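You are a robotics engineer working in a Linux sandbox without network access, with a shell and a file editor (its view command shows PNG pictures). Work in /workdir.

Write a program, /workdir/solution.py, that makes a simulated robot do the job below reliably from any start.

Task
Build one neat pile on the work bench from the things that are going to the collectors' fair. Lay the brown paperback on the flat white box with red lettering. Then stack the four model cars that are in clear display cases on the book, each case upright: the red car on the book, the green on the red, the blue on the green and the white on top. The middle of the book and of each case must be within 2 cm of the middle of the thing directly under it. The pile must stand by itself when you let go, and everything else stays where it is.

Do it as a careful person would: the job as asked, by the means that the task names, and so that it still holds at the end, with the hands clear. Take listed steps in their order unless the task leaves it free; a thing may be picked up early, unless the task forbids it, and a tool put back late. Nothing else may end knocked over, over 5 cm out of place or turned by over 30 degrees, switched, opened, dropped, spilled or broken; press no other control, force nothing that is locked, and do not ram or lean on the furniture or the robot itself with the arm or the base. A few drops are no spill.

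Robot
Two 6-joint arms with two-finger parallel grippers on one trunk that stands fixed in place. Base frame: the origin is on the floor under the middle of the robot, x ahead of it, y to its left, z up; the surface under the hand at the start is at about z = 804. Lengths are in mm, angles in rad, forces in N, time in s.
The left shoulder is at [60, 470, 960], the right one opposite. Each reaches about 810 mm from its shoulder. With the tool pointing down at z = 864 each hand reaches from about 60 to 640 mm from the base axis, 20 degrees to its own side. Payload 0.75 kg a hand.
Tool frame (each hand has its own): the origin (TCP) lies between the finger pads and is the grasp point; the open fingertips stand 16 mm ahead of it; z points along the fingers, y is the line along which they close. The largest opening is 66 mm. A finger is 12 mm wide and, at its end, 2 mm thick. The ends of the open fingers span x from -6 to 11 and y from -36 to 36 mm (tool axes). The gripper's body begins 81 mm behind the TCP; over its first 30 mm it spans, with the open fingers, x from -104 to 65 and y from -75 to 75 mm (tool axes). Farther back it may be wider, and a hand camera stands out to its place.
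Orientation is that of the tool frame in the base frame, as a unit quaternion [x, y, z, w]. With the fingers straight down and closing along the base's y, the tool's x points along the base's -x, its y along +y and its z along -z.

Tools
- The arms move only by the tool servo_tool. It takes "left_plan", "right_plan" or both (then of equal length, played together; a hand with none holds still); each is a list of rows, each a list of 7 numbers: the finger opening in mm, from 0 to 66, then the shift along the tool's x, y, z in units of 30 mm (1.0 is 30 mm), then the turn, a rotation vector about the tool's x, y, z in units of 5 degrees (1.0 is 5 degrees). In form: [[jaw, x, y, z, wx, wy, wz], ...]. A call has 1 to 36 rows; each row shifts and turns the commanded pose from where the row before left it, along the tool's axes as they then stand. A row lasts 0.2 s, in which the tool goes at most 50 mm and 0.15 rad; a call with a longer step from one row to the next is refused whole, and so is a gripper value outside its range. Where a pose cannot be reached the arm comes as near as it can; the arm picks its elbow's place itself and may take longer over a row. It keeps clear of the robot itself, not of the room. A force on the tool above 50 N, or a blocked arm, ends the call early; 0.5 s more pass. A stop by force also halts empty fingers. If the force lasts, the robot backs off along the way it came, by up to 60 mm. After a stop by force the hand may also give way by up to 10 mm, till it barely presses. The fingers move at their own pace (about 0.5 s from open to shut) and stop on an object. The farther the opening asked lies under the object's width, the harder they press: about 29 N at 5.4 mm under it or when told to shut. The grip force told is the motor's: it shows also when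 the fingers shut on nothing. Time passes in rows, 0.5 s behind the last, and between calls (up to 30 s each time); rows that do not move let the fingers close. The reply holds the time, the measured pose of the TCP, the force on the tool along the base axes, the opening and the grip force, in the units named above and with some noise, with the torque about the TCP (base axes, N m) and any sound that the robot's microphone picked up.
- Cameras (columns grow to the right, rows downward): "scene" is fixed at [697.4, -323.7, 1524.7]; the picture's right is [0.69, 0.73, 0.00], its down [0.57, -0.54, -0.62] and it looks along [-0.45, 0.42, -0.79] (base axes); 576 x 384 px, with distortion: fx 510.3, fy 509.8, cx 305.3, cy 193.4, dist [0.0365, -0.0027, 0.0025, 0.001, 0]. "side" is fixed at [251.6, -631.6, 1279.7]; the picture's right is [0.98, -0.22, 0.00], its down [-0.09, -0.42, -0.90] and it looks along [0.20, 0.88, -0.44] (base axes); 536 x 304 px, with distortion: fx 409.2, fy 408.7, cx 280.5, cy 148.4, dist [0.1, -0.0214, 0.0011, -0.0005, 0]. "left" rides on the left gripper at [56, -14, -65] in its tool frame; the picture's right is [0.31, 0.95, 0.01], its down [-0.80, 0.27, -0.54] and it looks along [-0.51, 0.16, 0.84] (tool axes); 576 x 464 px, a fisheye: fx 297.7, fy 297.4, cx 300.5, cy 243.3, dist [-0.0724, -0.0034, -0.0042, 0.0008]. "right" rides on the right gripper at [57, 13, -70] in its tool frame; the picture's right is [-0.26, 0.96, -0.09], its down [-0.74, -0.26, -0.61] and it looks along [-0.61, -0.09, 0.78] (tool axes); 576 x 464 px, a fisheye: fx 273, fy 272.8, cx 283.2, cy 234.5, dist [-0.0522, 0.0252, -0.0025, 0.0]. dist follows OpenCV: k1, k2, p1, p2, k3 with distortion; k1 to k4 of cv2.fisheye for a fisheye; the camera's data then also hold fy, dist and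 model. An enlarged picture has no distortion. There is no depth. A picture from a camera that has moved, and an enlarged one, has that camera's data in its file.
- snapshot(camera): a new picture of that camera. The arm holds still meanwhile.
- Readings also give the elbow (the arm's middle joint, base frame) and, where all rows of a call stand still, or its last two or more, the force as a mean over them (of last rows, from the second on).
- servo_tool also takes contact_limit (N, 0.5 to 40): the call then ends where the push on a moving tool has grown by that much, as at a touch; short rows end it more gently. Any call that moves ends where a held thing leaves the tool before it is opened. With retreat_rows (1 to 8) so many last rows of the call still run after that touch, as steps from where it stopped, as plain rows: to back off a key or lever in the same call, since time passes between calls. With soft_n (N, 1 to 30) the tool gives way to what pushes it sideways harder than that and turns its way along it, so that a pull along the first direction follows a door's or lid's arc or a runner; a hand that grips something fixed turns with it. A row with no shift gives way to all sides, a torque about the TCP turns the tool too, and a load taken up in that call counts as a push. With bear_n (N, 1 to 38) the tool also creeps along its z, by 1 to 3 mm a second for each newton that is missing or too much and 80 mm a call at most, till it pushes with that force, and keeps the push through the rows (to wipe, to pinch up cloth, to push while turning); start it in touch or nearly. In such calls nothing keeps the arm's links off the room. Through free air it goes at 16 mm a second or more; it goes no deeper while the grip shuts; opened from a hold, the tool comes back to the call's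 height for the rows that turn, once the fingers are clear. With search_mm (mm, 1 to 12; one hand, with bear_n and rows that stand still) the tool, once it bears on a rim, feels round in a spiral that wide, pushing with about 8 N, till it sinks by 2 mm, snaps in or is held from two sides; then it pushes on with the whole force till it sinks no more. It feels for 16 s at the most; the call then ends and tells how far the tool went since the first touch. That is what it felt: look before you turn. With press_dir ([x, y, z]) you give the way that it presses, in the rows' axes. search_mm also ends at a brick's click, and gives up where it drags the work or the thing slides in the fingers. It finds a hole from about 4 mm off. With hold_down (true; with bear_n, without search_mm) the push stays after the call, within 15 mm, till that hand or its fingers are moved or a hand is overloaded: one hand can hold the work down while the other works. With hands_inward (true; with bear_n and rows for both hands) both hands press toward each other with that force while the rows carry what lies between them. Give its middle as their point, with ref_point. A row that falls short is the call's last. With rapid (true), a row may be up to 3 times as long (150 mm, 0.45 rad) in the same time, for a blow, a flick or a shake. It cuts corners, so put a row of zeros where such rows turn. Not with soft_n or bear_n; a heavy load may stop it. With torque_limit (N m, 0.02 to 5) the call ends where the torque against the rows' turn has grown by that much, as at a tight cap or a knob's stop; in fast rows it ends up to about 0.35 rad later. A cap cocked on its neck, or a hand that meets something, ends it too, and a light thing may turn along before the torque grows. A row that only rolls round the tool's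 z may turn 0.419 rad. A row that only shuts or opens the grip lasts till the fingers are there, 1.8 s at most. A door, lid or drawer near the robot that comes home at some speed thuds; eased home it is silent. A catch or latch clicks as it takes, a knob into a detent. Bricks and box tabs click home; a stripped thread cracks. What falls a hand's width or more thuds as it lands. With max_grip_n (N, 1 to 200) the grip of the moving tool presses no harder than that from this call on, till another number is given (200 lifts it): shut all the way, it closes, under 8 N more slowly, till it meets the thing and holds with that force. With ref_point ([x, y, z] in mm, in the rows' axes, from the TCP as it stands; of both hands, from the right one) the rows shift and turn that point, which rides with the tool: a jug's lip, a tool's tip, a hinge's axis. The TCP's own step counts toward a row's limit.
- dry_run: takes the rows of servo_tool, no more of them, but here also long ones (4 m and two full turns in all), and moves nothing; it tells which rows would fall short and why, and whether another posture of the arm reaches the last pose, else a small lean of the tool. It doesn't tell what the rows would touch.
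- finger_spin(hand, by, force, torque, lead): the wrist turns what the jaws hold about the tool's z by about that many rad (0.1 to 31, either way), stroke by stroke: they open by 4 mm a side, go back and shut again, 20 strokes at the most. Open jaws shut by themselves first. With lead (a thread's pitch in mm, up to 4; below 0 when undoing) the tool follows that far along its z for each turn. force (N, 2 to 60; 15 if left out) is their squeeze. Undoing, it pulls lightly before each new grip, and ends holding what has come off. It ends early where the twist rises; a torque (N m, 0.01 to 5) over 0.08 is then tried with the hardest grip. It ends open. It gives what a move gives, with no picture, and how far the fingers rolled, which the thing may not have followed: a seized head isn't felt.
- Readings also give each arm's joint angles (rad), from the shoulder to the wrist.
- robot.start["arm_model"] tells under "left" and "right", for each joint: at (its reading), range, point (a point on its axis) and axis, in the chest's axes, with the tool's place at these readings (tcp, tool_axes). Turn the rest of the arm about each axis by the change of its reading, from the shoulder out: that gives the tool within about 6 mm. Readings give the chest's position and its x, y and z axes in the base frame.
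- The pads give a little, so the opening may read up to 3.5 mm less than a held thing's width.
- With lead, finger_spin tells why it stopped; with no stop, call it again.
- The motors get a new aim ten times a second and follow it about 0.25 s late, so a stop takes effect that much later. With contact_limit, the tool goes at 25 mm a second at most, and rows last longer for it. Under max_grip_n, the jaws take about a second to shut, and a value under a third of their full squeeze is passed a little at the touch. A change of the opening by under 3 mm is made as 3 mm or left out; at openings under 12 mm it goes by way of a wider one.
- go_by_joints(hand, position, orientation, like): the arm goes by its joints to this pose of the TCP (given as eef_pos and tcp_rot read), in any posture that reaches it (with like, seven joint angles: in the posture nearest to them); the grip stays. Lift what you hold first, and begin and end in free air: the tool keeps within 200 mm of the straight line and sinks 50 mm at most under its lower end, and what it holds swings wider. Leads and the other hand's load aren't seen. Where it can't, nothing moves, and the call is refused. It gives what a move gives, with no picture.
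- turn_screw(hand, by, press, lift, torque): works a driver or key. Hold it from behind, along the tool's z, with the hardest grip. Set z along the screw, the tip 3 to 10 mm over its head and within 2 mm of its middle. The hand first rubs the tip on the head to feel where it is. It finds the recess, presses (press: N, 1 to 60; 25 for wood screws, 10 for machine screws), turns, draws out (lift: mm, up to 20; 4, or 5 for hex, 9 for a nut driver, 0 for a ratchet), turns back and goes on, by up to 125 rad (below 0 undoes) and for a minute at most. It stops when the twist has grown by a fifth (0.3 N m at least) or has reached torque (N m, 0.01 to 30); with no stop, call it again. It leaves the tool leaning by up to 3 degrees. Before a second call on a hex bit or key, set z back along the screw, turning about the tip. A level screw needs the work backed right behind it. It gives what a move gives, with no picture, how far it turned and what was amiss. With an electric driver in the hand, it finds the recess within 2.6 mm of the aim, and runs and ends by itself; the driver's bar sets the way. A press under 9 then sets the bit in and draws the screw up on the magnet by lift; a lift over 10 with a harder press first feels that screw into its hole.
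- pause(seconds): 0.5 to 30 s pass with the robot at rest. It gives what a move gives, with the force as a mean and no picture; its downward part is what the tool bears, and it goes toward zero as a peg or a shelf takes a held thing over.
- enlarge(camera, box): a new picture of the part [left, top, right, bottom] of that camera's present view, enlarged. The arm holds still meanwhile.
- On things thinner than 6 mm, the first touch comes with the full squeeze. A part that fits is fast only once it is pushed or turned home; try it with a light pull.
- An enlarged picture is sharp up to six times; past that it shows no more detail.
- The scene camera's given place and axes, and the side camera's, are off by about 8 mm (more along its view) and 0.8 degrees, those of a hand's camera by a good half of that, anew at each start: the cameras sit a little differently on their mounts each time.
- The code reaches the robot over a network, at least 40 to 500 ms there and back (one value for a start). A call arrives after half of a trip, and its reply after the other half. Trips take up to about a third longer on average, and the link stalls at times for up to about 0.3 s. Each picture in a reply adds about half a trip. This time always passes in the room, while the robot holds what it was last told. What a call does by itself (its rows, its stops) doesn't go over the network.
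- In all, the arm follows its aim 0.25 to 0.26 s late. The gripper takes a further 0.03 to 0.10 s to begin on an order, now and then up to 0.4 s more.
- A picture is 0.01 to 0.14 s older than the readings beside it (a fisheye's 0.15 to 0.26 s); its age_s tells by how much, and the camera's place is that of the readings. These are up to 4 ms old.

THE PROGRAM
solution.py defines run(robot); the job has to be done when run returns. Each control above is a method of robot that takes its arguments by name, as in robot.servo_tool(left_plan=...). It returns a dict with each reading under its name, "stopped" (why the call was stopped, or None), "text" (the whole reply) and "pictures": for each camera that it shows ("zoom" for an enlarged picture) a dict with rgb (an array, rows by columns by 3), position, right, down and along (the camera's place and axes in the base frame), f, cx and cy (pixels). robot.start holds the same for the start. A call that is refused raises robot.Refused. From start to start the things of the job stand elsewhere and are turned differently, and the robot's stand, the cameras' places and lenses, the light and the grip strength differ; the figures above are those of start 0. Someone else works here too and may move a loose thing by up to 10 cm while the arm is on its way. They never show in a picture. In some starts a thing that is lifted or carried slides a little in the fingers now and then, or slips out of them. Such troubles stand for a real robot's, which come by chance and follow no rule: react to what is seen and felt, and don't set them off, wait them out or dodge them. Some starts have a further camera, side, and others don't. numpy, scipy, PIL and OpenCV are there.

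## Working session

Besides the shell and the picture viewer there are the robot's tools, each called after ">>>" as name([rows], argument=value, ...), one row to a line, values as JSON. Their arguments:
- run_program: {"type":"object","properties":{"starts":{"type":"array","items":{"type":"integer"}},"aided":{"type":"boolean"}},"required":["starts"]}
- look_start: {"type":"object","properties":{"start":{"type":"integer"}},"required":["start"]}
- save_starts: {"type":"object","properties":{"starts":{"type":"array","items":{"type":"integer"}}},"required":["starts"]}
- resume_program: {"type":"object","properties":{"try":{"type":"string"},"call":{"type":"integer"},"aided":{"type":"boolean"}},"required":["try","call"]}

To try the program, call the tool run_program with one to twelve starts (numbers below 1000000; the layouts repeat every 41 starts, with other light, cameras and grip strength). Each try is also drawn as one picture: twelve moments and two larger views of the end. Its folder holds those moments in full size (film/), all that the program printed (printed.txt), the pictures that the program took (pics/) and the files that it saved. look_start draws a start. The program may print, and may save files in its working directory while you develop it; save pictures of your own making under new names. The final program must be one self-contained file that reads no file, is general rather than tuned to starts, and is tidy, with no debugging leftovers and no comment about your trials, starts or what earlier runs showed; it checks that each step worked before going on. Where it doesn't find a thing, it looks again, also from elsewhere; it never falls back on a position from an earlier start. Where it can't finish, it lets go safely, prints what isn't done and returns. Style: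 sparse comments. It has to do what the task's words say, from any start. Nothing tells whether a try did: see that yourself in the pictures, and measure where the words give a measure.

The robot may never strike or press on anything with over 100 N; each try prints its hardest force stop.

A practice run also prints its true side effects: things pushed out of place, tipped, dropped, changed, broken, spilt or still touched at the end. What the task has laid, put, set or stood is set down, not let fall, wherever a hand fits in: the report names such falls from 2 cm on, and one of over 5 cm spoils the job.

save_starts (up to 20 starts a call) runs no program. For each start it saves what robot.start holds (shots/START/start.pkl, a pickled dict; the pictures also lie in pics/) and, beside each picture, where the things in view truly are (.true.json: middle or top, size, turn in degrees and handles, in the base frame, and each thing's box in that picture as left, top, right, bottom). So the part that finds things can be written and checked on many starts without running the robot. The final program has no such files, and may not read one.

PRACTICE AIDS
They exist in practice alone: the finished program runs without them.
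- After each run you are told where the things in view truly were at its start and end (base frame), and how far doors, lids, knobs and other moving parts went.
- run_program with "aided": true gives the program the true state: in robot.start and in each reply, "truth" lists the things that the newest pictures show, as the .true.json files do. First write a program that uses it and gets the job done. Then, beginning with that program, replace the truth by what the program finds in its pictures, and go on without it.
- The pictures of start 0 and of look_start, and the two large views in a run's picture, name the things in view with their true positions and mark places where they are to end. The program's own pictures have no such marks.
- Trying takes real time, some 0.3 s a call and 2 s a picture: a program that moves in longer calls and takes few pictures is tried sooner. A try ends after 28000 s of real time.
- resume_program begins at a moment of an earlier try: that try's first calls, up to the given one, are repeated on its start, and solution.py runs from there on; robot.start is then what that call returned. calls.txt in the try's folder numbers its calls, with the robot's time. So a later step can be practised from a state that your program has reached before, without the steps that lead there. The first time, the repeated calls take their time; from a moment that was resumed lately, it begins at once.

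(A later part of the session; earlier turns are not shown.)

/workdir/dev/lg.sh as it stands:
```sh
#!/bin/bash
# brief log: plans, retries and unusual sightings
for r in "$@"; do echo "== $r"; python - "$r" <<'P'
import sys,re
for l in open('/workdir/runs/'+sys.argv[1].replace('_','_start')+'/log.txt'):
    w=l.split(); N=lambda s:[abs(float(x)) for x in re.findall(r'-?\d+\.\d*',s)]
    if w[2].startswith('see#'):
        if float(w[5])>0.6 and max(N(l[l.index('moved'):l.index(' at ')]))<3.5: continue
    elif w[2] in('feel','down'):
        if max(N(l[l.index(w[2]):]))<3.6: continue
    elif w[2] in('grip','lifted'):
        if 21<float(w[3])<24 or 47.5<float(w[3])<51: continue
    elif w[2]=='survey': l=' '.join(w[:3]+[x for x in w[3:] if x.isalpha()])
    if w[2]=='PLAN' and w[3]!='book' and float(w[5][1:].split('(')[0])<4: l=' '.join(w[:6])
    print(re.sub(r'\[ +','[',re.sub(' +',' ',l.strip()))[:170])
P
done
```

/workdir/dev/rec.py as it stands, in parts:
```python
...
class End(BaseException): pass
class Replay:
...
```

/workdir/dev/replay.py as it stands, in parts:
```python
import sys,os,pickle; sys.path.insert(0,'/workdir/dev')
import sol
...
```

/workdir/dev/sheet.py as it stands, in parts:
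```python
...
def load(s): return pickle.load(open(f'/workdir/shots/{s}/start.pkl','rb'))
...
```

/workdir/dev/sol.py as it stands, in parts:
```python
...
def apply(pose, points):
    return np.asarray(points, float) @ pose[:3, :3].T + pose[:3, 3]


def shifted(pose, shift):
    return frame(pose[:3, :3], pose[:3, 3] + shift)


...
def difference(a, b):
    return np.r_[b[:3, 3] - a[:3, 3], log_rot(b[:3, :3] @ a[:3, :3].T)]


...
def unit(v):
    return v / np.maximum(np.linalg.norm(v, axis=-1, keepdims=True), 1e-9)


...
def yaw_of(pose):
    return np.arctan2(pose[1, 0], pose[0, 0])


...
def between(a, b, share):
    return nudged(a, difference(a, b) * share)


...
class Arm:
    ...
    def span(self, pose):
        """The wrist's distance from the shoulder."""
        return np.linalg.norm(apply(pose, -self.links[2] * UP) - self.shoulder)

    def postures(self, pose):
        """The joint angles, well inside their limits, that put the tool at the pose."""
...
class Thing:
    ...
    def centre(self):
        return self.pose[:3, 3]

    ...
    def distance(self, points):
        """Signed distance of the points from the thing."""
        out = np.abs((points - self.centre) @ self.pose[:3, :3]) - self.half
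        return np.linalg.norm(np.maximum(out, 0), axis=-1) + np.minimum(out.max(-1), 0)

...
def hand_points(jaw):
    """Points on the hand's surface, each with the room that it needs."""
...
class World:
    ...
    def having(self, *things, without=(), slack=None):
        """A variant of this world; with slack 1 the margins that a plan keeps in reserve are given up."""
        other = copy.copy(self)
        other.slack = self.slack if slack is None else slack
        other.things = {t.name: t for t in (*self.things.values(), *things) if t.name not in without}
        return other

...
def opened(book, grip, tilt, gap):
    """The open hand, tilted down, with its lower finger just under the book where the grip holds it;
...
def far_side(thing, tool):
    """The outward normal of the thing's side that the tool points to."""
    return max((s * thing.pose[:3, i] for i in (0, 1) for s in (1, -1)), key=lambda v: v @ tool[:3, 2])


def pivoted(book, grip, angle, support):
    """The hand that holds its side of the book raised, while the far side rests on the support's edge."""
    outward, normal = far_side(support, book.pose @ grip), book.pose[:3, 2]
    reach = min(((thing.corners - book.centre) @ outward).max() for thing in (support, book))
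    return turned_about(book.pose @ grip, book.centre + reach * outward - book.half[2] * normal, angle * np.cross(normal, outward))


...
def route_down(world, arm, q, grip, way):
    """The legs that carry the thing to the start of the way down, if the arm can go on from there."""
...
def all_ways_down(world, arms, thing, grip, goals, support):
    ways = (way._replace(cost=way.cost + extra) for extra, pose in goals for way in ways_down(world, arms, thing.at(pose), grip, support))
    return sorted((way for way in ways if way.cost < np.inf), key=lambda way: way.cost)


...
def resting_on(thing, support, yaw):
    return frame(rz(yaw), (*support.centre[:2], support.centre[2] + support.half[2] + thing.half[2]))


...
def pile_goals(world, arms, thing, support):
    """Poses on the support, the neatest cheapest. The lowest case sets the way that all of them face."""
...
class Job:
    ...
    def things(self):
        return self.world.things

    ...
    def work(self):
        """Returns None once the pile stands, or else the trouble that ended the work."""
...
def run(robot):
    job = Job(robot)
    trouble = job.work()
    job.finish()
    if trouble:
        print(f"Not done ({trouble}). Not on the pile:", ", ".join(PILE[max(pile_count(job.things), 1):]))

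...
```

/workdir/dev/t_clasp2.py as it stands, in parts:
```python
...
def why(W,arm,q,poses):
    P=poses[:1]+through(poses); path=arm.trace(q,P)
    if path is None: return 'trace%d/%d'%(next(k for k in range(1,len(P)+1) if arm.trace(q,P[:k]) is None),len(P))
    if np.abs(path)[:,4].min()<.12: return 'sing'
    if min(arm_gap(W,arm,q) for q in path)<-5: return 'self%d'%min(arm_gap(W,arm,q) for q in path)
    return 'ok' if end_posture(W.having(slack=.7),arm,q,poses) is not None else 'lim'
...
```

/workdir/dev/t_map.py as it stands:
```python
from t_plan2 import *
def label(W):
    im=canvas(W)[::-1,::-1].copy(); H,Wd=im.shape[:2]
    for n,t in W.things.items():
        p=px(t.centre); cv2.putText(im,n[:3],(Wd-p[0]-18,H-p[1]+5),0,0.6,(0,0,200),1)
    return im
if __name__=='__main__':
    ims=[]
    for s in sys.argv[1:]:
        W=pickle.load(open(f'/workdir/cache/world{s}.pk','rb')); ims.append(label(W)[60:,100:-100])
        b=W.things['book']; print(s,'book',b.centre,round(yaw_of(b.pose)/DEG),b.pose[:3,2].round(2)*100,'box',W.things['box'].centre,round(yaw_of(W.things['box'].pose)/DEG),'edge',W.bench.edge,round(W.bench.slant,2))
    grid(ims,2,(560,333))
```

>>> run_program(starts=[3,6,7,9,10,12,13,15])

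```text
start 3: the program ran to its end; ended at 353 s after 252 calls; force stops 0; side effects: none; picture: runs/021_start3/film.png
truly, at the start (base frame, mm): paperback middle [472.0, 329.0, 868.0], turned -94.0 degrees; document box middle [376.0, 171.0, 819.0], turned -105.0 degrees; cased model car middle [524.0, 198.0, 827.0], turned -7.0 degrees; cased model car middle [483.0, -92.0, 827.0], turned 5.0 degrees; cased model car middle [348.0, -100.0, 827.0], turned -86.0 degrees; cased model car middle [456.0, -249.0, 827.0], turned -84.0 degrees; parts box middle [472.0, 328.0, 830.0], turned -94.0 degrees; paint jar cap middle [583.0, -115.0, 844.0], turned -114.0 degrees; paint jar middle [583.0, -115.0, 821.0], turned -114.0 degrees; flat rechargeable battery middle [534.0, -247.0, 811.0], turned 25.0 degrees; flat rechargeable battery middle [576.0, -180.0, 811.0], turned 19.0 degrees; dull fastback body shell middle [613.0, 308.0, 812.0], turned -78.0 degrees; paint jar cap middle [654.0, -173.0, 844.0], turned -114.0 degrees
truly, at the end (base frame, mm): paperback middle [375.0, 170.0, 845.0], turned 77.0 degrees; document box middle [376.0, 171.0, 819.0], turned -105.0 degrees; cased model car middle [376.0, 170.0, 879.0], turned 75.0 degrees; cased model car middle [377.0, 168.0, 926.0], turned 75.0 degrees; cased model car middle [377.0, 170.0, 973.0], turned -105.0 degrees; cased model car middle [378.0, 170.0, 1020.0], turned 75.0 degrees; parts box middle [475.0, 322.0, 830.0], turned -94.0 degrees; resin window mould middle [497.0, -400.0, 811.0], turned -112.0 degrees; resin window mould middle [542.0, -513.0, 811.0], turned -130.0 degrees; unsealed blister card middle [540.0, -652.0, 821.0], turned 176.0 degrees; rebuilt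 sedan middle [581.0, 428.0, 815.0], turned -160.0 degrees
truly, parts that move: front wheels turns from 0 (shut) to 360 (open) degrees: -0 at the start, -0 to -0 on the way, -0 at the end; rear wheels turns from 0 (shut) to 360 (open) degrees: -0 at the start, -0 to -0 on the way, -0 at the end; sealer switch turns from -12 (shut) to 12 (open) degrees: -12 at the start, -12 to -12 on the way, -12 at the end; battery contact spring slides from 0 (shut) to 2 (open) mm: -0 at the start, -0 to -0 on the way, -0 at the end; drill feed lever turns from 0 (shut) to 62 (open) degrees: -0 at the start, -0 to -0 on the way, -0 at the end; drill switch turns from -12 (shut) to 12 (open) degrees: -12 at the start, -12 to -12 on the way, -12 at the end; press lever turns from 0 (shut) to 85 (open) degrees: -0 at the start, -0 to -0 on the way, -0 at the end; press ram slides from 0 (shut) to 52 (open) mm: 0 at the start, 0 to 0 on the way, 0 at the end

start 6: the program ran to its end; ended at 488 s after 350 calls; force stops 0; side effects: none; picture: runs/021_start6/film.png
truly, at the start (base frame, mm): paperback middle [446.0, 257.0, 866.0], turned 142.0 degrees; document box middle [300.0, 104.0, 819.0], turned 5.0 degrees; cased model car middle [514.0, 177.0, 828.0], turned -11.0 degrees; cased model car middle [464.0, -86.0, 828.0], turned -14.0 degrees; cased model car middle [283.0, -70.0, 828.0], turned -87.0 degrees; cased model car middle [402.0, -208.0, 828.0], turned -95.0 degrees; paint jar cap middle [567.0, -107.0, 844.0], turned -67.0 degrees; paint jar middle [567.0, -107.0, 821.0], turned -67.0 degrees; parts box middle [427.0, 303.0, 830.0], turned -87.0 degrees; flat rechargeable battery middle [588.0, -187.0, 811.0], turned -18.0 degrees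; flat rechargeable battery middle [593.0, -244.0, 811.0], turned -30.0 degrees; flat rechargeable battery middle [585.0, -314.0, 811.0], turned -26.0 degrees; paint jar cap middle [678.0, -187.0, 844.0], turned -100.0 degrees; paint jar middle [678.0, -187.0, 821.0], turned -100.0 degrees; dull fastback body shell middle [539.0, 350.0, 813.0], turned -127.0 degrees; paint jar cap middle [711.0, -25.0, 844.0], turned -76.0 degrees
truly, at the end (base frame, mm): paperback middle [445.0, 261.0, 866.0], turned 142.0 degrees; document box middle [300.0, 104.0, 819.0], turned 5.0 degrees; cased model car middle [514.0, 178.0, 828.0], turned -11.0 degrees; cased model car middle [464.0, -86.0, 828.0], turned -14.0 degrees; cased model car middle [283.0, -70.0, 828.0], turned -87.0 degrees; cased model car middle [402.0, -208.0, 828.0], turned -95.0 degrees; parts box middle [427.0, 303.0, 830.0], turned -87.0 degrees; resin window mould middle [542.0, -409.0, 811.0], turned -59.0 degrees; resin window mould middle [543.0, -524.0, 811.0], turned -112.0 degrees; dull fastback body shell middle [539.0, 350.0, 813.0], turned -127.0 degrees; rebuilt coupe middle [564.0, 611.0, 814.0], turned -48.0 degrees
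truly, parts that move: press lever turns from 0 (shut) to 85 (open) degrees: -0 at the start, -0 to -0 on the way, -0 at the end; rear wheels turns from 0 (shut) to 360 (open) degrees: -0 at the start, -0 to -0 on the way, -0 at the end; front wheels turns from 0 (shut) to 360 (open) degrees: -0 at the start, -0 to -0 on the way, -0 at the end; front wheels turns from 0 (shut) to 360 (open) degrees: -0 at the start, -0 to -0 on the way, -0 at the end; buffer switch turns from -12 (shut) to 12 (open) degrees: -12 at the start, -12 to -12 on the way, -12 at the end; front wheels turns from 0 (shut) to 360 (open) degrees: -0 at the start, -0 to -0 on the way, -0 at the end; battery contact spring slides from 0 (shut) to 2 (open) mm: -0 at the start, -0 to -0 on the way, -0 at the end; rear wheels turns from 0 (shut) to 360 (open) degrees: -0 at the start, -0 to -0 on the way, -0 at the end
there is no place for the book
there is no place for the book
there is no place for the book
there is no place for the book
Not done (there is no place for the book). Not on the pile: book, red, green, blue, white

start 7: the program ran to its end; ended at 339 s after 228 calls; force stops 0; side effects: none; picture: runs/021_start7/film.png
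truly, at the start (base frame, mm): paperback middle [464.0, 217.0, 863.0], turned 91.0 degrees; document box middle [356.0, 183.0, 818.0], turned 74.0 degrees; cased model car middle [542.0, 181.0, 826.0], turned 9.0 degrees; cased model car middle [592.0, 59.0, 826.0], turned 17.0 degrees; cased model car middle [325.0, -199.0, 826.0], turned -84.0 degrees; cased model car middle [408.0, -199.0, 826.0], turned -79.0 degrees; parts box middle [461.0, 306.0, 828.0], turned -88.0 degrees; front wheels middle [591.0, 368.0, 820.0], turned to -0.0 degrees (shut 0.0, open 360.0); dull fastback body shell middle [614.0, 274.0, 811.0], turned -43.0 degrees; rebuilt sedan middle [593.0, 391.0, 814.0], turned -96.0 degrees; rear wheels middle [596.0, 414.0, 820.0], turned to -0.0 degrees (shut 0.0, open 360.0); paint jar cap middle [614.0, -48.0, 843.0], turned -147.0 degrees; paint jar middle [614.0, -48.0, 820.0], turned -147.0 degrees; front wheels middle [553.0, 522.0, 818.0], turned to -0.0 degrees (shut 0.0, open 360.0); paint jar cap middle [637.0, -180.0, 843.0], turned -123.0 degrees; flat rechargeable battery middle [585.0, -249.0, 810.0], turned -50.0 degrees
truly, at the end (base frame, mm): paperback middle [357.0, 177.0, 844.0], turned 127.0 degrees; document box middle [356.0, 182.0, 818.0], turned 74.0 degrees; cased model car middle [357.0, 177.0, 878.0], turned 72.0 degrees; cased model car middle [358.0, 177.0, 925.0], turned -110.0 degrees; cased model car middle [359.0, 177.0, 972.0], turned -110.0 degrees; cased model car middle [361.0, 178.0, 1019.0], turned -110.0 degrees; parts box middle [461.0, 306.0, 828.0], turned -88.0 degrees; front wheels middle [553.0, 522.0, 818.0], turned to -0.0 degrees (shut 0.0, open 360.0); rebuilt coupe middle [567.0,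 541.0, 813.0], turned -127.0 degrees; rear wheels middle [580.0, 559.0, 818.0], turned to -0.0 degrees (shut 0.0, open 360.0); rear wheels middle [596.0, 414.0, 820.0], turned to -0.0 degrees (shut 0.0, open 360.0); front wheels middle [591.0, 368.0, 820.0], turned to -0.0 degrees (shut 0.0, open 360.0); rebuilt sedan middle [593.0, 391.0, 814.0], turned -96.0 degrees
truly, parts that move: front wheels turns from 0 (shut) to 360 (open) degrees: -0 at the start, -0 to -0 on the way, -0 at the end; rear wheels turns from 0 (shut) to 360 (open) degrees: -0 at the start, -0 to -0 on the way, -0 at the end; front wheels turns from 0 (shut) to 360 (open) degrees: -0 at the start, -0 to -0 on the way, -0 at the end; front wheels turns from 0 (shut) to 360 (open) degrees: -0 at the start, -0 to -0 on the way, -0 at the end; rear wheels turns from 0 (shut) to 360 (open) degrees: -0 at the start, -0 to -0 on the way, -0 at the end; rear wheels turns from 0 (shut) to 360 (open) degrees: -0 at the start, -0 to -0 on the way, -0 at the end; press lever turns from 0 (shut) to 85 (open) degrees: -0 at the start, -0 to -0 on the way, -0 at the end; sealer switch turns from -12 (shut) to 12 (open) degrees: -12 at the start, -12 to -12 on the way, -12 at the end

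start 9: the program ran to its end; ended at 336 s after 259 calls; force stops 0; side effects: none; picture: runs/021_start9/film.png
truly, at the start (base frame, mm): paperback middle [414.0, 345.0, 864.0], turned -86.0 degrees; document box middle [314.0, 252.0, 815.0], turned -83.0 degrees; cased model car middle [470.0, 234.0, 824.0], turned -3.0 degrees; cased model car middle [455.0, 127.0, 824.0], turned 23.0 degrees; cased model car middle [325.0, -30.0, 824.0], turned -95.0 degrees; cased model car middle [498.0, -128.0, 824.0], turned -85.0 degrees; parts box middle [414.0, 344.0, 827.0], turned -86.0 degrees; rebuilt sedan middle [505.0, 478.0, 812.0], turned -99.0 degrees; rear wheels middle [509.0, 501.0, 818.0], turned to -0.0 degrees (shut 0.0, open 360.0); paint jar cap middle [585.0, -116.0, 841.0], turned -75.0 degrees; paint jar cap middle [606.0, -21.0, 841.0], turned -91.0 degrees; dull fastback body shell middle [583.0, 395.0, 809.0], turned -70.0 degrees; paint jar middle [585.0, -116.0, 817.0], turned -75.0 degrees; paint jar middle [606.0, -21.0, 817.0], turned -91.0 degrees; paint jar cap middle [660.0, 14.0, 841.0], turned -128.0 degrees; press lever middle [751.0, 494.0, 1128.0], turned to -0.0 degrees (shut 0.0, open 85.0)
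truly, at the end (base frame, mm): paperback middle [315.0, 255.0, 841.0], turned -148.0 degrees; document box middle [314.0, 252.0, 815.0], turned -83.0 degrees; cased model car middle [317.0, 255.0, 876.0], turned -83.0 degrees; cased model car middle [317.0, 254.0, 923.0], turned -84.0 degrees; cased model car middle [315.0, 254.0, 970.0], turned 96.0 degrees; cased model car middle [315.0, 251.0, 1017.0], turned -83.0 degrees; parts box middle [413.0, 343.0, 827.0], turned -86.0 degrees; rebuilt sedan middle [505.0, 478.0, 812.0], turned -99.0 degrees; dull fastback body shell middle [583.0, 395.0, 809.0], turned -70.0 degrees; resin window mould middle [586.0, -446.0, 807.0], turned -76.0 degrees
truly, parts that move: rear wheels turns from 0 (shut) to 360 (open) degrees: -0 at the start, -0 to -0 on the way, -0 at the end; press lever turns from 0 (shut) to 85 (open) degrees: -0 at the start, -0 to -0 on the way, -0 at the end; front wheels turns from 0 (shut) to 360 (open) degrees: -0 at the start, -0 to -0 on the way, -0 at the end; front wheels turns from 0 (shut) to 360 (open) degrees: -0 at the start, -0 to -0 on the way, -0 at the end; front wheels turns from 0 (shut) to 360 (open) degrees: -0 at the start, -0 to -0 on the way, -0 at the end; buffing wheel turns from 0 (shut) to 360 (open) degrees: 0 at the start, 0 to 0 on the way, 0 at the end; buffer switch turns from -12 (shut) to 12 (open) degrees: -12 at the start, -12 to -12 on the way, -12 at the end; sealer switch turns from -12 (shut) to 12 (open) degrees: -12 at the start, -12 to -12 on the way, -12 at the end

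start 10: the program ran to its end; ended at 445 s after 316 calls; force stops 0; side effects: none; picture: runs/021_start10/film.png
truly, at the start (base frame, mm): paperback middle [444.0, 204.0, 855.0], turned 94.0 degrees; document box middle [361.0, 115.0, 811.0], turned 141.0 degrees; cased model car middle [541.0, 130.0, 820.0], turned 0.0 degrees; cased model car middle [506.0, -107.0, 820.0], turned -10.0 degrees; cased model car middle [407.0, -153.0, 820.0], turned -88.0 degrees; cased model car middle [571.0, -209.0, 820.0], turned -89.0 degrees; parts box middle [435.0, 293.0, 820.0], turned -84.0 degrees; paint jar cap middle [610.0, -60.0, 836.0], turned -94.0 degrees; dull van body shell middle [601.0, 230.0, 810.0], turned -69.0 degrees; dull fastback body shell middle [546.0, 325.0, 805.0], turned -99.0 degrees; paint jar middle [610.0, -60.0, 813.0], turned -94.0 degrees; paint jar cap middle [657.0, -129.0, 836.0], turned -35.0 degrees; paint jar middle [657.0, -129.0, 813.0], turned -35.0 degrees; flat rechargeable battery middle [655.0, -278.0, 803.0], turned 7.0 degrees; front wheels middle [543.0, 453.0, 814.0], turned to -0.0 degrees (shut 0.0, open 360.0); resin window mould middle [583.0, -381.0, 803.0], turned -132.0 degrees
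truly, at the end (base frame, mm): paperback middle [367.0, 116.0, 837.0], turned -159.0 degrees; document box middle [362.0, 116.0, 811.0], turned 141.0 degrees; cased model car middle [369.0, 116.0, 872.0], turned -41.0 degrees; cased model car middle [370.0, 116.0, 919.0], turned -41.0 degrees; cased model car middle [370.0, 116.0, 966.0], turned -41.0 degrees; cased model car middle [371.0, 117.0, 1013.0], turned -41.0 degrees; parts box middle [435.0, 293.0, 820.0], turned -84.0 degrees; rear wheels middle [538.0, 500.0, 814.0], turned to -0.0 degrees (shut 0.0, open 360.0); front wheels middle [543.0, 453.0, 814.0], turned to -0.0 degrees (shut 0.0, open 360.0); rebuilt sedan middle [540.0, 476.0, 807.0], turned -85.0 degrees; rebuilt coupe middle [544.0, 598.0, 806.0], turned -41.0 degrees; dull fastback body shell middle [546.0, 325.0, 805.0], turned -99.0 degrees; resin window mould middle [579.0, -480.0, 803.0], turned -45.0 degrees
truly, parts that move: front wheels turns from 0 (shut) to 360 (open) degrees: -0 at the start, -0 to -0 on the way, -0 at the end; rear wheels turns from 0 (shut) to 360 (open) degrees: -0 at the start, -0 to -0 on the way, -0 at the end; press lever turns from 0 (shut) to 85 (open) degrees: -0 at the start, -0 to -0 on the way, -0 at the end; rear wheels turns from 0 (shut) to 360 (open) degrees: -0 at the start, -0 to -0 on the way, -0 at the end; rear wheels turns from 0 (shut) to 360 (open) degrees: -0 at the start, -0 to -0 on the way, -0 at the end; front wheels turns from 0 (shut) to 360 (open) degrees: -0 at the start, -0 to -0 on the way, -0 at the end; front wheels turns from 0 (shut) to 360 (open) degrees: -0 at the start, -0 to -0 on the way, -0 at the end; buffer switch turns from -12 (shut) to 12 (open) degrees: -12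 at the start, -12 to -12 on the way, -12 at the end

start 12: the program ran to its end; ended at 305 s after 222 calls; force stops 0; side effects: none; picture: runs/021_start12/film.png
truly, at the start (base frame, mm): paperback middle [490.0, 256.0, 872.0], turned -95.0 degrees; document box middle [353.0, 157.0, 824.0], turned -123.0 degrees; cased model car middle [557.0, 107.0, 833.0], turned -15.0 degrees; cased model car middle [510.0, -47.0, 833.0], turned -20.0 degrees; cased model car middle [351.0, -249.0, 833.0], turned -96.0 degrees; cased model car middle [484.0, -181.0, 833.0], turned -96.0 degrees; parts box middle [490.0, 255.0, 835.0], turned -95.0 degrees; dull fastback body shell middle [588.0, 254.0, 818.0], turned -133.0 degrees; paint jar cap middle [576.0, -158.0, 850.0], turned -77.0 degrees; paint jar middle [576.0, -158.0, 826.0], turned -77.0 degrees; dull van body shell middle [682.0, 75.0, 823.0], turned -160.0 degrees; paint jar cap middle [623.0, -110.0, 850.0], turned -57.0 degrees; paint jar middle [623.0, -110.0, 826.0], turned -57.0 degrees; paint jar cap middle [599.0, -237.0, 850.0], turned -57.0 degrees; flat rechargeable battery middle [535.0, -312.0, 817.0], turned -31.0 degrees; front wheels middle [601.0, 394.0, 827.0], turned to -0.0 degrees (shut 0.0, open 360.0)
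truly, at the end (base frame, mm): paperback middle [353.0, 158.0, 850.0], turned 157.0 degrees; document box middle [353.0, 157.0, 824.0], turned -123.0 degrees; cased model car middle [356.0, 156.0, 885.0], turned -122.0 degrees; cased model car middle [355.0, 156.0, 932.0], turned -123.0 degrees; cased model car middle [355.0, 156.0, 979.0], turned -123.0 degrees; cased model car middle [356.0, 156.0, 1026.0], turned -122.0 degrees; flat rechargeable battery middle [530.0, -382.0, 817.0], turned 45.0 degrees; parts box middle [490.0, 255.0, 835.0], turned -95.0 degrees; resin window mould middle [537.0, -553.0, 816.0], turned -85.0 degrees; resin window mould middle [556.0, -463.0, 816.0], turned -127.0 degrees; flat rechargeable battery middle [535.0, -312.0, 817.0], turned -31.0 degrees; rear wheels middle [607.0, 440.0, 827.0], turned to -0.0 degrees (shut 0.0, open 360.0); front wheels middle [601.0, 394.0, 827.0], turned to -0.0 degrees (shut 0.0, open 360.0)
truly, parts that move: front wheels turns from 0 (shut) to 360 (open) degrees: -0 at the start, -0 to -0 on the way, -0 at the end; rear wheels turns from 0 (shut) to 360 (open) degrees: -0 at the start, -0 to -0 on the way, -0 at the end; front wheels turns from 0 (shut) to 360 (open) degrees: -0 at the start, -0 to -0 on the way, -0 at the end; front wheels turns from 0 (shut) to 360 (open) degrees: -0 at the start, -0 to -0 on the way, -0 at the end; rear wheels turns from 0 (shut) to 360 (open) degrees: -0 at the start, -0 to -0 on the way, -0 at the end; rear wheels turns from 0 (shut) to 360 (open) degrees: -0 at the start, -0 to -0 on the way, -0 at the end; battery contact spring slides from 0 (shut) to 2 (open) mm: -0 at the start, -0 to -0 on the way, -0 at the end; drill feed lever turns from 0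 (shut) to 62 (open) degrees: -0 at the start, -0 to -0 on the way, -0 at the end

start 13: the program ran to its end; ended at 774 s after 470 calls; force stops 0; side effects: none; picture: runs/021_start13/film.png
truly, at the start (base frame, mm): paperback middle [445.0, 233.0, 855.0], turned 97.0 degrees; document box middle [373.0, 108.0, 807.0], turned -29.0 degrees; cased model car middle [518.0, 139.0, 815.0], turned 21.0 degrees; cased model car middle [477.0, -31.0, 815.0], turned 5.0 degrees; cased model car middle [419.0, -276.0, 815.0], turned -84.0 degrees; cased model car middle [594.0, -283.0, 815.0], turned -90.0 degrees; parts box middle [435.0, 322.0, 819.0], turned -83.0 degrees; dull fastback body shell middle [578.0, 323.0, 800.0], turned -43.0 degrees; paint jar cap middle [616.0, -60.0, 832.0], turned -86.0 degrees; dull van body shell middle [669.0, 153.0, 806.0], turned -139.0 degrees; paint jar middle [616.0, -60.0, 809.0], turned -86.0 degrees
truly, at the end (base frame, mm): paperback middle [373.0, 107.0, 833.0], turned 98.0 degrees; document box middle [373.0, 108.0, 807.0], turned -29.0 degrees; cased model car middle [373.0, 107.0, 867.0], turned -28.0 degrees; cased model car middle [374.0, 107.0, 914.0], turned -29.0 degrees; cased model car middle [374.0, 106.0, 961.0], turned -29.0 degrees; cased model car middle [376.0, 105.0, 1008.0], turned -30.0 degrees; parts box middle [435.0, 322.0, 819.0], turned -83.0 degrees; rear wheels middle [513.0, 520.0, 809.0], turned to -0.0 degrees (shut 0.0, open 360.0); rebuilt sedan middle [530.0, 504.0, 803.0], turned -43.0 degrees; front wheels middle [548.0, 488.0, 809.0], turned to -0.0 degrees (shut 0.0, open 360.0)
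truly, parts that move: rear wheels turns from 0 (shut) to 360 (open) degrees: -0 at the start, -0 to -0 on the way, -0 at the end; front wheels turns from 0 (shut) to 360 (open) degrees: -0 at the start, -0 to -0 on the way, -0 at the end; press lever turns from 0 (shut) to 85 (open) degrees: -0 at the start, -0 to -0 on the way, -0 at the end; buffer switch turns from -12 (shut) to 12 (open) degrees: -12 at the start, -12 to -12 on the way, -12 at the end; sealer switch turns from -12 (shut) to 12 (open) degrees: -12 at the start, -12 to -12 on the way, -12 at the end; battery contact spring slides from 0 (shut) to 2 (open) mm: -0 at the start, -0 to -0 on the way, -0 at the end; rear wheels turns from 0 (shut) to 360 (open) degrees: -0 at the start, -0 to -0 on the way, -0 at the end; front wheels turns from 0 (shut) to 360 (open) degrees: -0 at the start, -0 to -0 on the way, -0 at the end
not found: box
the white is not where it should be

start 15: the program ran to its end; ended at 364 s after 231 calls; force stops 0; side effects: none; picture: runs/021_start15/film.png
truly, at the start (base frame, mm): paperback middle [488.0, 97.0, 861.0], turned 11.0 degrees; document box middle [352.0, 41.0, 818.0], turned 81.0 degrees; cased model car middle [560.0, 65.0, 827.0], turned -14.0 degrees; cased model car middle [512.0, -65.0, 827.0], turned 12.0 degrees; cased model car middle [322.0, -236.0, 827.0], turned -87.0 degrees; cased model car middle [584.0, -152.0, 827.0], turned -77.0 degrees; paint jar cap middle [585.0, -285.0, 843.0], turned -43.0 degrees; paint jar middle [585.0, -285.0, 820.0], turned -43.0 degrees; flat rechargeable battery middle [580.0, -342.0, 810.0], turned -9.0 degrees; paint jar cap middle [676.0, -237.0, 843.0], turned -41.0 degrees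; paint jar middle [676.0, -237.0, 820.0], turned -41.0 degrees; paint jar cap middle [687.0, -350.0, 843.0], turned -87.0 degrees; torn mould middle [653.0, 780.0, 811.0], turned -107.0 degrees; scrap sedan middle [650.0, 574.0, 814.0], turned -105.0 degrees; paint jar middle [687.0, -350.0, 820.0], turned -87.0 degrees; scrap coupe middle [698.0, 670.0, 813.0], turned -89.0 degrees
truly, at the end (base frame, mm): paperback middle [352.0, 38.0, 844.0], turned 119.0 degrees; document box middle [352.0, 41.0, 818.0], turned 81.0 degrees; cased model car middle [353.0, 38.0, 878.0], turned -99.0 degrees; cased model car middle [353.0, 37.0, 925.0], turned 80.0 degrees; cased model car middle [354.0, 37.0, 972.0], turned -99.0 degrees; cased model car middle [355.0, 38.0, 1019.0], turned -99.0 degrees; flat rechargeable battery middle [547.0, -415.0, 810.0], turned 48.0 degrees; resin window mould middle [553.0, -552.0, 810.0], turned -95.0 degrees; resin window mould middle [547.0, -622.0, 810.0], turned -85.0 degrees
truly, parts that move: rear wheels turns from 0 (shut) to 360 (open) degrees: -0 at the start, -0 to -0 on the way, -0 at the end; front wheels turns from 0 (shut) to 360 (open) degrees: -0 at the start, -0 to -0 on the way, -0 at the end; front wheels turns from 0 (shut) to 360 (open) degrees: -0 at the start, -0 to -0 on the way, -0 at the end; rear wheels turns from 0 (shut) to 360 (open) degrees: -0 at the start, -0 to -0 on the way, -0 at the end; front wheels turns from 0 (shut) to 360 (open) degrees: -0 at the start, -0 to -0 on the way, -0 at the end; rear wheels turns from 0 (shut) to 360 (open) degrees: -0 at the start, -0 to -0 on the way, -0 at the end; battery contact spring slides from 0 (shut) to 2 (open) mm: -0 at the start, -0 to -0 on the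 way, -0 at the end; mixer cup turns from 0 (shut) to 360 (open) degrees: -0 at the start, -0 to -0 on the way, -0 at the end
```

```bash
cd /workdir; dev/lg.sh 021_3 021_6 021_7 021_9 021_10 021_12 021_13 021_15 | grep -v -E 'PLAN (red|green|blue|white) (left|right) c[0-3]'
```

```text
== 021_3
[46 59s] PLAN book left c9.0(1.9 5.0) tip[-52. -30. 0.] head -64>-75 pitch 12>25 jaw66 [473. 326.5 870.3] > [379.7 184.6 847.9] -105
[70 108s] see#5 book share 0.85 [185, 185] moved [2.1 -4.4 -0.4] [-0.3 -1.2 0.2] at [475. 318. 914.8]
[83 129s] PUSH left 3.32 [-3. -11. 0.]
[130 186s] see#18 red share 0.93 [64, 28] moved [0.6 1.8 -4.8] [-4.6 1.4 -0.3] at [374.2 167.8 904.3]
[133 192s] down [1. 0. 5.]
[139 199s] PLAN green right c9.7(6.4 0.0) tip[17. 0. -10.] head 5>75 pitch 41>41 jaw66 [481.4 -92.7 830.3] > [375.9 167.7 930.2] 75
[200 276s] see#33 blue share 0.98 [50, 33] moved [1. 0.5 -19.3] [0.8 0.7 -0.2] at [347.1 -100.6 880.8]
[212 295s] PLAN white right c6.1(0.0 0.0) tip[11. 0. -10.] head -84>74 pitch 41>41 jaw66 [454. -249.5 830.2] > [377.1 167.9 1022.9] -106
== 021_6
[44 53s] PLAN book left c14.9(0.7 7.7) tip[24. -34. 0.] head 4>-84 pitch 12>19 jaw66 [445. 263.1 863.7] > [296.8 123.1 842.4] -174
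[75 116s] RETRY there is no place for the book
[136 186s] survey red blue green white book box
[136 186s] PLAN book left c15.2(1.3 7.5) tip[24. -34. 0.] head 4>-84 pitch 6>19 jaw66 [444.6 264. 863.7] > [296.8 123.1 842.7] -174
[164 235s] RETRY there is no place for the book
[225 305s] survey red blue green white book box
[225 305s] PLAN book left c14.4(0.5 7.4) tip[24. -34. 0.] head 4>-84 pitch 6>19 jaw66 [444.3 264.6 863.7] > [296.9 123.2 842.7] -174
[254 356s] RETRY there is no place for the book
[315 426s] survey red blue green white book box
[315 426s] PLAN book left c15.7(1.3 8.0) tip[24. -34. 0.] head 5>-84 pitch 6>19 jaw66 [444.3 265.3 863.7] > [296.8 123.2 842.2] -174
[345 477s] RETRY there is no place for the book
== 021_7
[46 62s] PLAN book right c7.8(0.8 4.8) tip[-62. 29. 0.] head 78>60 pitch 16>25 jaw66 [461.7 223.5 864. ] > [351.2 182.2 845.2] 75
[193 286s] PLAN white right c6.1(0.0 0.0) tip[-11. 0. -10.] head 101>71 pitch 41>41 jaw66 [410.6 -193.4 827.5] > [355.8 182.4 1020.3] 71
== 021_9
[44 53s] PLAN book left c5.9(1.3 1.4) tip[-61. -24. 0.] head -86>-83 pitch 6>25 jaw66 [407.7 349.3 860.5] > [306.3 260. 837.4] -83
[185 245s] see#31 blue share 0.58 [74, 58] moved [-1.1 -0.7 0.6] [-0.3 -0. -0.5] at [305.5 258. 964.2]
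[248 322s] see#44 blue share 0.40 [25, 57] moved [-0.1 -0.4 0. ] [0. -0. 0.1] at [305.5 257.6 964.2]
[256 333s] see#45 white share 0.70 [68, 57] moved [2.3 -2. 3.7] [0.1 -0.1 0.7] at [307.8 255.6 1014.9]
[256 333s] see#46 blue share 0.44 [45, 51] moved [0.8 -0.6 0. ] [0. -0. 0.2] at [306.3 257.1 964.3]
[259 336s] see#50 blue share 0.53 [51] moved [-0.4 0. 0. ] [-0. 0. 0.2] at [305.9 257.1 964.3]
== 021_10
[45 58s] PLAN book left c14.1(0.4 12.0) tip[8. 29. 0.] head -9>36 pitch 12>25 jaw66 [446.1 206.1 854.7] > [349.1 99.1 837.1] 141
[84 136s] PUSH left 0.0 [14.4 18.3 0. ]
[189 272s] feel [0.2 1.2 -4.6]
[190 274s] feel [0.2 1.6 -5.1]
[211 302s] PLAN blue left c9.5(0.0 0.0) tip[25. 0. -11.] head -88>-41 pitch 51>51 jaw66 [409.6 -152.1 819.5] > [371.4 118.6 966.5] 139
== 021_12
[46 52s] PLAN book left c13.2(1.5 6.0) tip[68. 6. 0.] head -80>-108 pitch 6>19 jaw66 [490.1 258.4 870.5] > [351.5 158.3 848.2] 57
== 021_13
[44 69s] RETRY not found: box
[100 158s] survey blue green white red book box
[100 158s] PLAN book left c13.6(1.7 4.8) tip[-21. -37. 0.] head -23>30 pitch 27>19 jaw66 [451. 228.6 850.7] > [369. 90.6 829.1] -30
[124 208s] see#5 book share 0.80 [95, 157] moved [0.8 -5.6 2. ] [-0.9 -1. -1.8] at [458.5 230.5 896.1]
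[128 215s] see#6 book share 0.53 [105, 175] moved [3.2 -1.2 -2.6] [-2.3 1.7 0.2] at [372.9 93.1 890.6]
[128 215s] see#7 box share 0.47 [144, 120] moved [0.2 -0.1 -0.5] [0. 0. 0.2] at [377.2 104.5 802.6]
[137 234s] see#8 book share 0.60 [189, 223] moved [-6.8 -9.5 -1.2] [-0.3 0.6 -0.7] at [362.5 81. 827.5]
[167 301s] PUSH right 0.0 [14.1 24.1 0. ]
[180 320s] see#17 book share 0.60 [81] moved [1.9 -3.1 0.1] [-0. -0. 0.3] at [364.7 76.6 829.1]
[191 335s] see#18 book share 0.77 [171, 178] moved [-1.7 4.2 -0.2] [0.5 -0.6 0.7] at [377.1 105. 828.9]
[254 433s] see#32 green share 0.89 [56, 41] moved [0.8 -0.6 -0.5] [1.8 3.6 0.2] at [382.3 102.2 940.3]
[324 546s] see#46 blue share 0.90 [59, 47] moved [0.8 -1.7 -1.2] [1.8 3.8 -0.5] at [379.9 102.6 983.6]
[343 577s] see#51 white share 0.00 [74] moved [0. 0. 0.] [0. 0. 0.] at [594.9 -286.8 811.4]
[343 577s] RETRY the white is not where it should be
[402 663s] survey white red blue green book box
== 021_15
[44 64s] PLAN book right c6.4(1.5 2.7) tip[-61. 29. 0.] head 69>65 pitch 12>25 jaw66 [494.4 90.9 864. ] > [356.1 30.7 847. ] 80
[77 125s] see#6 book share 0.86 [39, 182] moved [-1.9 3.6 -0.4] [-0.2 -0.2 -0.7] at [354. 32.8 910.6]
[194 303s] PLAN white right c5.4(0.0 0.0) tip[17. 0. -11.] head 102>80 pitch 51>51 jaw66 [586.1 -158.5 829.6] > [359.3 33.1 1022.2] 80
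```

```bash
cd /workdir && ls runs/021_start9/film; python - <<'E'
from PIL import Image
ims=[Image.open(f'/workdir/runs/021_start{s}/film.png') for s in (9,12)]
print(ims[0].size)
E
```

```text
00_0s.png
01_19s.png
02_37s.png
03_75s.png
04_92s.png
05_110s.png
06_131s.png
07_160s.png
08_194s.png
09_245s.png
10_287s.png
11_336s.png
(1280, 1000)
```

```bash
cd /workdir && cat > dev/end.py <<'E'
import sys
from PIL import Image
ims=[Image.open('/workdir/runs/'+r.replace('_','_start')+'/film.png').crop((0,600,1280,1000)) for r in sys.argv[1:]]
o=Image.new('RGB',(1280,400*len(ims)))
for i,m in enumerate(ims): o.paste(m,(0,400*i))
o.resize((960,300*len(ims))).save('/workdir/view/a.png')
E
python dev/end.py 021_9 021_12
```

```text
(no output)
```

View /workdir/view/a.png

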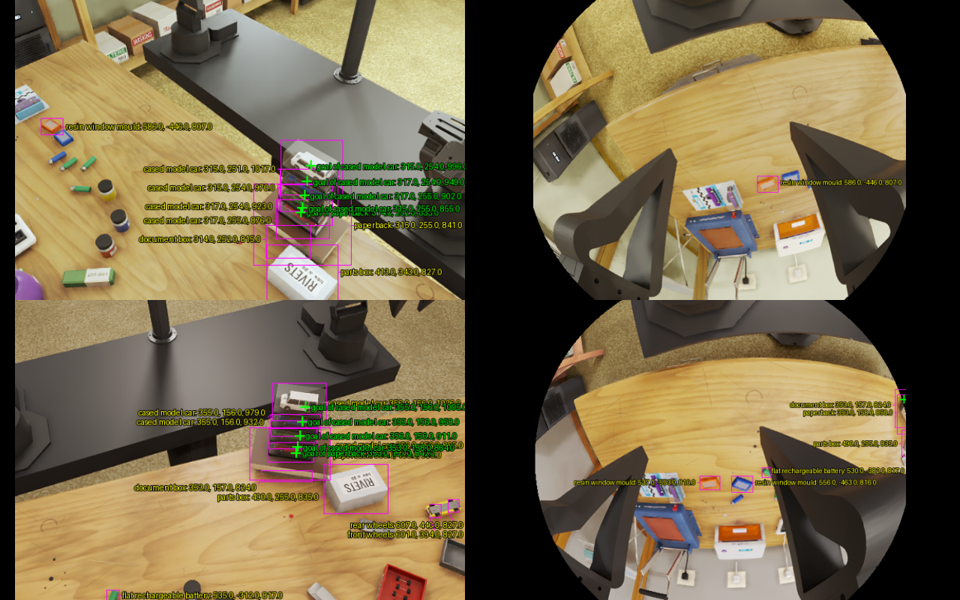

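```bash
cd /workdir && cat dev/replay.py; grep -n "see#" runs/021_start6/log.txt | head -6 | cut -c1-150; cat > dev/stop.py <<'E'
"""job_at(run, n): replays a try up to call n and returns the Job (cached)."""
import sys,pickle,os,copy; sys.path.insert(0,'/workdir/dev')
import sol; from sol import *
from rec import *
def job_at(run,n):
    r=Replay('/workdir/runs/'+run.replace('_','_start')); r.log=r.log[:n+1]
    job=Job(r)
    try: job.work()
    except End as e: print(e)
    return job
E
cat > /tmp/t.py <<'E'
import sys; sys.path.insert(0,'/workdir/dev')
from stop import *
old=Job.put_back
def pb(self,arm):
    arms=[copy.copy(a) for a in self.arms]
    for a in arms: a.robot=None
    pickle.dump((self.world,arms,self.errand._replace(arm=None),self.turn),open('/workdir/cache/np6.pk','wb')); raise End('pb')
Job.put_back=pb
job_at('021_6',80)
E
OMP_NUM_THREADS=1 python /tmp/t.py
```

```text
import sys,os,pickle; sys.path.insert(0,'/workdir/dev')
import sol
from sol import *
from rec import *
def rundir(a): return '/workdir/runs/'+a.replace('_','_start')
def upto(a,n):
    r=Replay(rundir(a)); r.log=r.log[:n+1]; os.makedirs('/workdir/runs/000_start0',exist_ok=True); DBG.update(robot=r,dir='/workdir/runs/000_start0')
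    job=Job(r)
    try: job.work()
    except End as e: print('END',r.n,e)
    return job
2:[51 88s] see#1 book share 0.87 [99, 172] moved [0.8 0.2 2. ] [ 0.2  0.2 -0.1] at [445.8 263.3 865.7]
3:[54 91s] see#2 book share 0.95 [106] moved [ 1.   0.3 -1. ] [-0.1  0.1  0.3] at [446.8 263.6 864.7]
4:[58 96s] see#3 book share 0.88 [143] moved [-3.  -0.5 -0.6] [-0.3 -0.2  0.1] at [443.8 263.1 864.1]
7:[65 103s] see#4 book share 0.87 [130] moved [ 0.  -1.1  0.2] [-0.2  0.1 -0.4] at [443.8 262.  864.3]
10:[71 110s] see#5 book share 0.93 [55, 174] moved [-0.6  0.5 -1.5] [-1.4  1.6 -0.3] at [447.  263.1 901.5]
14:[142 210s] see#6 book share 0.89 [91, 172] moved [0.6 0.3 1.9] [ 0.   0.6 -0. ] at [445.2 264.2 865.6]
pb
```

```bash
cd /workdir && rm dev/stop.py; cat > /tmp/t.py <<'E'
import sys; sys.path.insert(0,'/workdir/dev')
from t_clasp2 import *
from t_map import label
W,arms,plan,turn=pickle.load(open('/workdir/cache/np6.pk','rb'))
arm=arms[0]; book,box=W.things['book'],W.things['box']
print(difference(plan.grip,arm.held[1])*[1,1,1,57,57,57], apply(plan.grip,TIP),apply(arm.held[1],TIP))
w=W.having(slack=1)
for grip in (plan.grip,arm.held[1]):
  for way in all_ways_down(w,[arm],book,grip,pile_goals(W,arms,book,box),box)[:8]:
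    print(round(way.cost,1),round(yaw_of(way.thing.pose)/DEG),way.thing.centre,[why(w,arm,p,way.poses) for p in arm.postures(way.poses[0])],route_down(w,arm,arm.joints,grip,way) is not None,[round(arm.span(p)) for p in way.poses])
  print()
print(arm.reach)
cv2.imwrite('/workdir/view/a.png',label(W)[60:,100:-100])
E
OMP_NUM_THREADS=1 python /tmp/t.py
```

```text
[ 1.   0.5 -0.5  1.7  1.2  0.6] [ 24.  -34.4   0. ] [ 24.9 -33.9   0.1]
4.8 -174 [296.8 123.1 842.4] ['ok', 'ok'] True [213, 220, 225, 201, 196]
5.3 -174 [296.8 123.1 842.4] ['ok', 'ok'] True [213, 220, 229, 205, 207]
20.5 156 [297.2 119.1 842.4] ['self-33', 'self-33'] True [335, 340, 333, 336, 341]
20.9 156 [297.2 119.1 842.4] ['self-33', 'self-33'] True [335, 340, 331, 333, 343]


598.8304137795689
```

View /workdir/view/a.png

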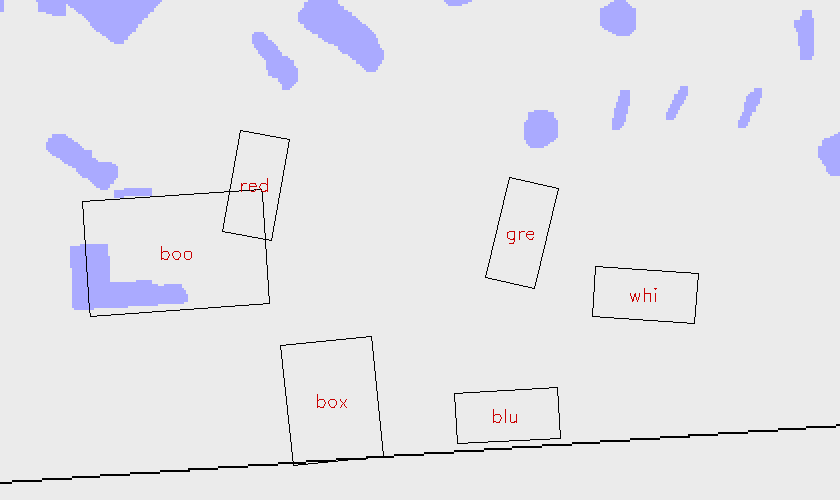

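```bash
cd /workdir && cat > /tmp/t.py <<'E'
import sys; sys.path.insert(0,'/workdir/dev')
from t_clasp2 import *
W,arms,plan,turn=pickle.load(open('/workdir/cache/np6.pk','rb'))
arm=arms[0]; book,box=W.things['book'],W.things['box']; w=W.having(slack=1)
thing=book.at(resting_on(book,box,yaw_of(box.pose)+turn)); print(turn/DEG)
for grip in (plan.grip,arm.held[1]):
    tips = apply(thing.pose @ grip, TIP + np.outer((-6, 6), (1, 0, 0))) * [1, 1, 0]
    for offset in range(0, 31, 2):
        b = thing.at(shifted(thing.pose, -offset * far_side(box, thing.pose @ grip)))
        if box.distance(tips + b.centre - thing.centre + box.centre[2] * UP).min() > 4.5: break
    down = pivoted(b, grip, 12 * DEG, box); print(offset,len(arm.postures(down)),arm.span(down),w.gap(down, hand_points(22.0), ['book','box']))
    for tilt in (19,25,31,37):
        released, out = opened(b, grip, tilt * DEG, 5.5)
        away = shifted(out, 90 * UP - 20 * unit(out[:3, 2] * [1, 1, 0]))
        print(tilt,[round(w.gap(p, hand_points(OPEN), ['book','box']),1) for p in [between(down, released, 0.8), released, out, between(out, away, 0.4)]],w.gap(released, hand_points(OPEN), ["book"]))
E
OMP_NUM_THREADS=1 python /tmp/t.py
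```

```text
-180.00000000000003
16 2 220.19825374807627 3.5692270256722622
19 [np.float64(5.2), np.float64(5.7), np.float64(10.2), np.float64(46.2)] 5.717682226513489
25 [np.float64(12.1), np.float64(13.3), np.float64(19.2), np.float64(55.2)] 8.190027017969406
31 [np.float64(14.2), np.float64(11.6), np.float64(18.6), np.float64(54.6)] 9.182664841927071
37 [np.float64(12.4), np.float64(9.6), np.float64(17.8), np.float64(53.8)] 9.634045861622667
18 2 217.98032319514698 -0.29904511222309793
19 [np.float64(4.4), np.float64(5.7), np.float64(10.2), np.float64(46.2)] 5.717682226513489
25 [np.float64(11.3), np.float64(13.3), np.float64(19.2), np.float64(55.2)] 9.67919508151298
31 [np.float64(14.1), np.float64(11.6), np.float64(18.6), np.float64(54.6)] 10.671786123881503
37 [np.float64(12.3), np.float64(9.6), np.float64(17.8), np.float64(53.8)] 9.634045861622667
```

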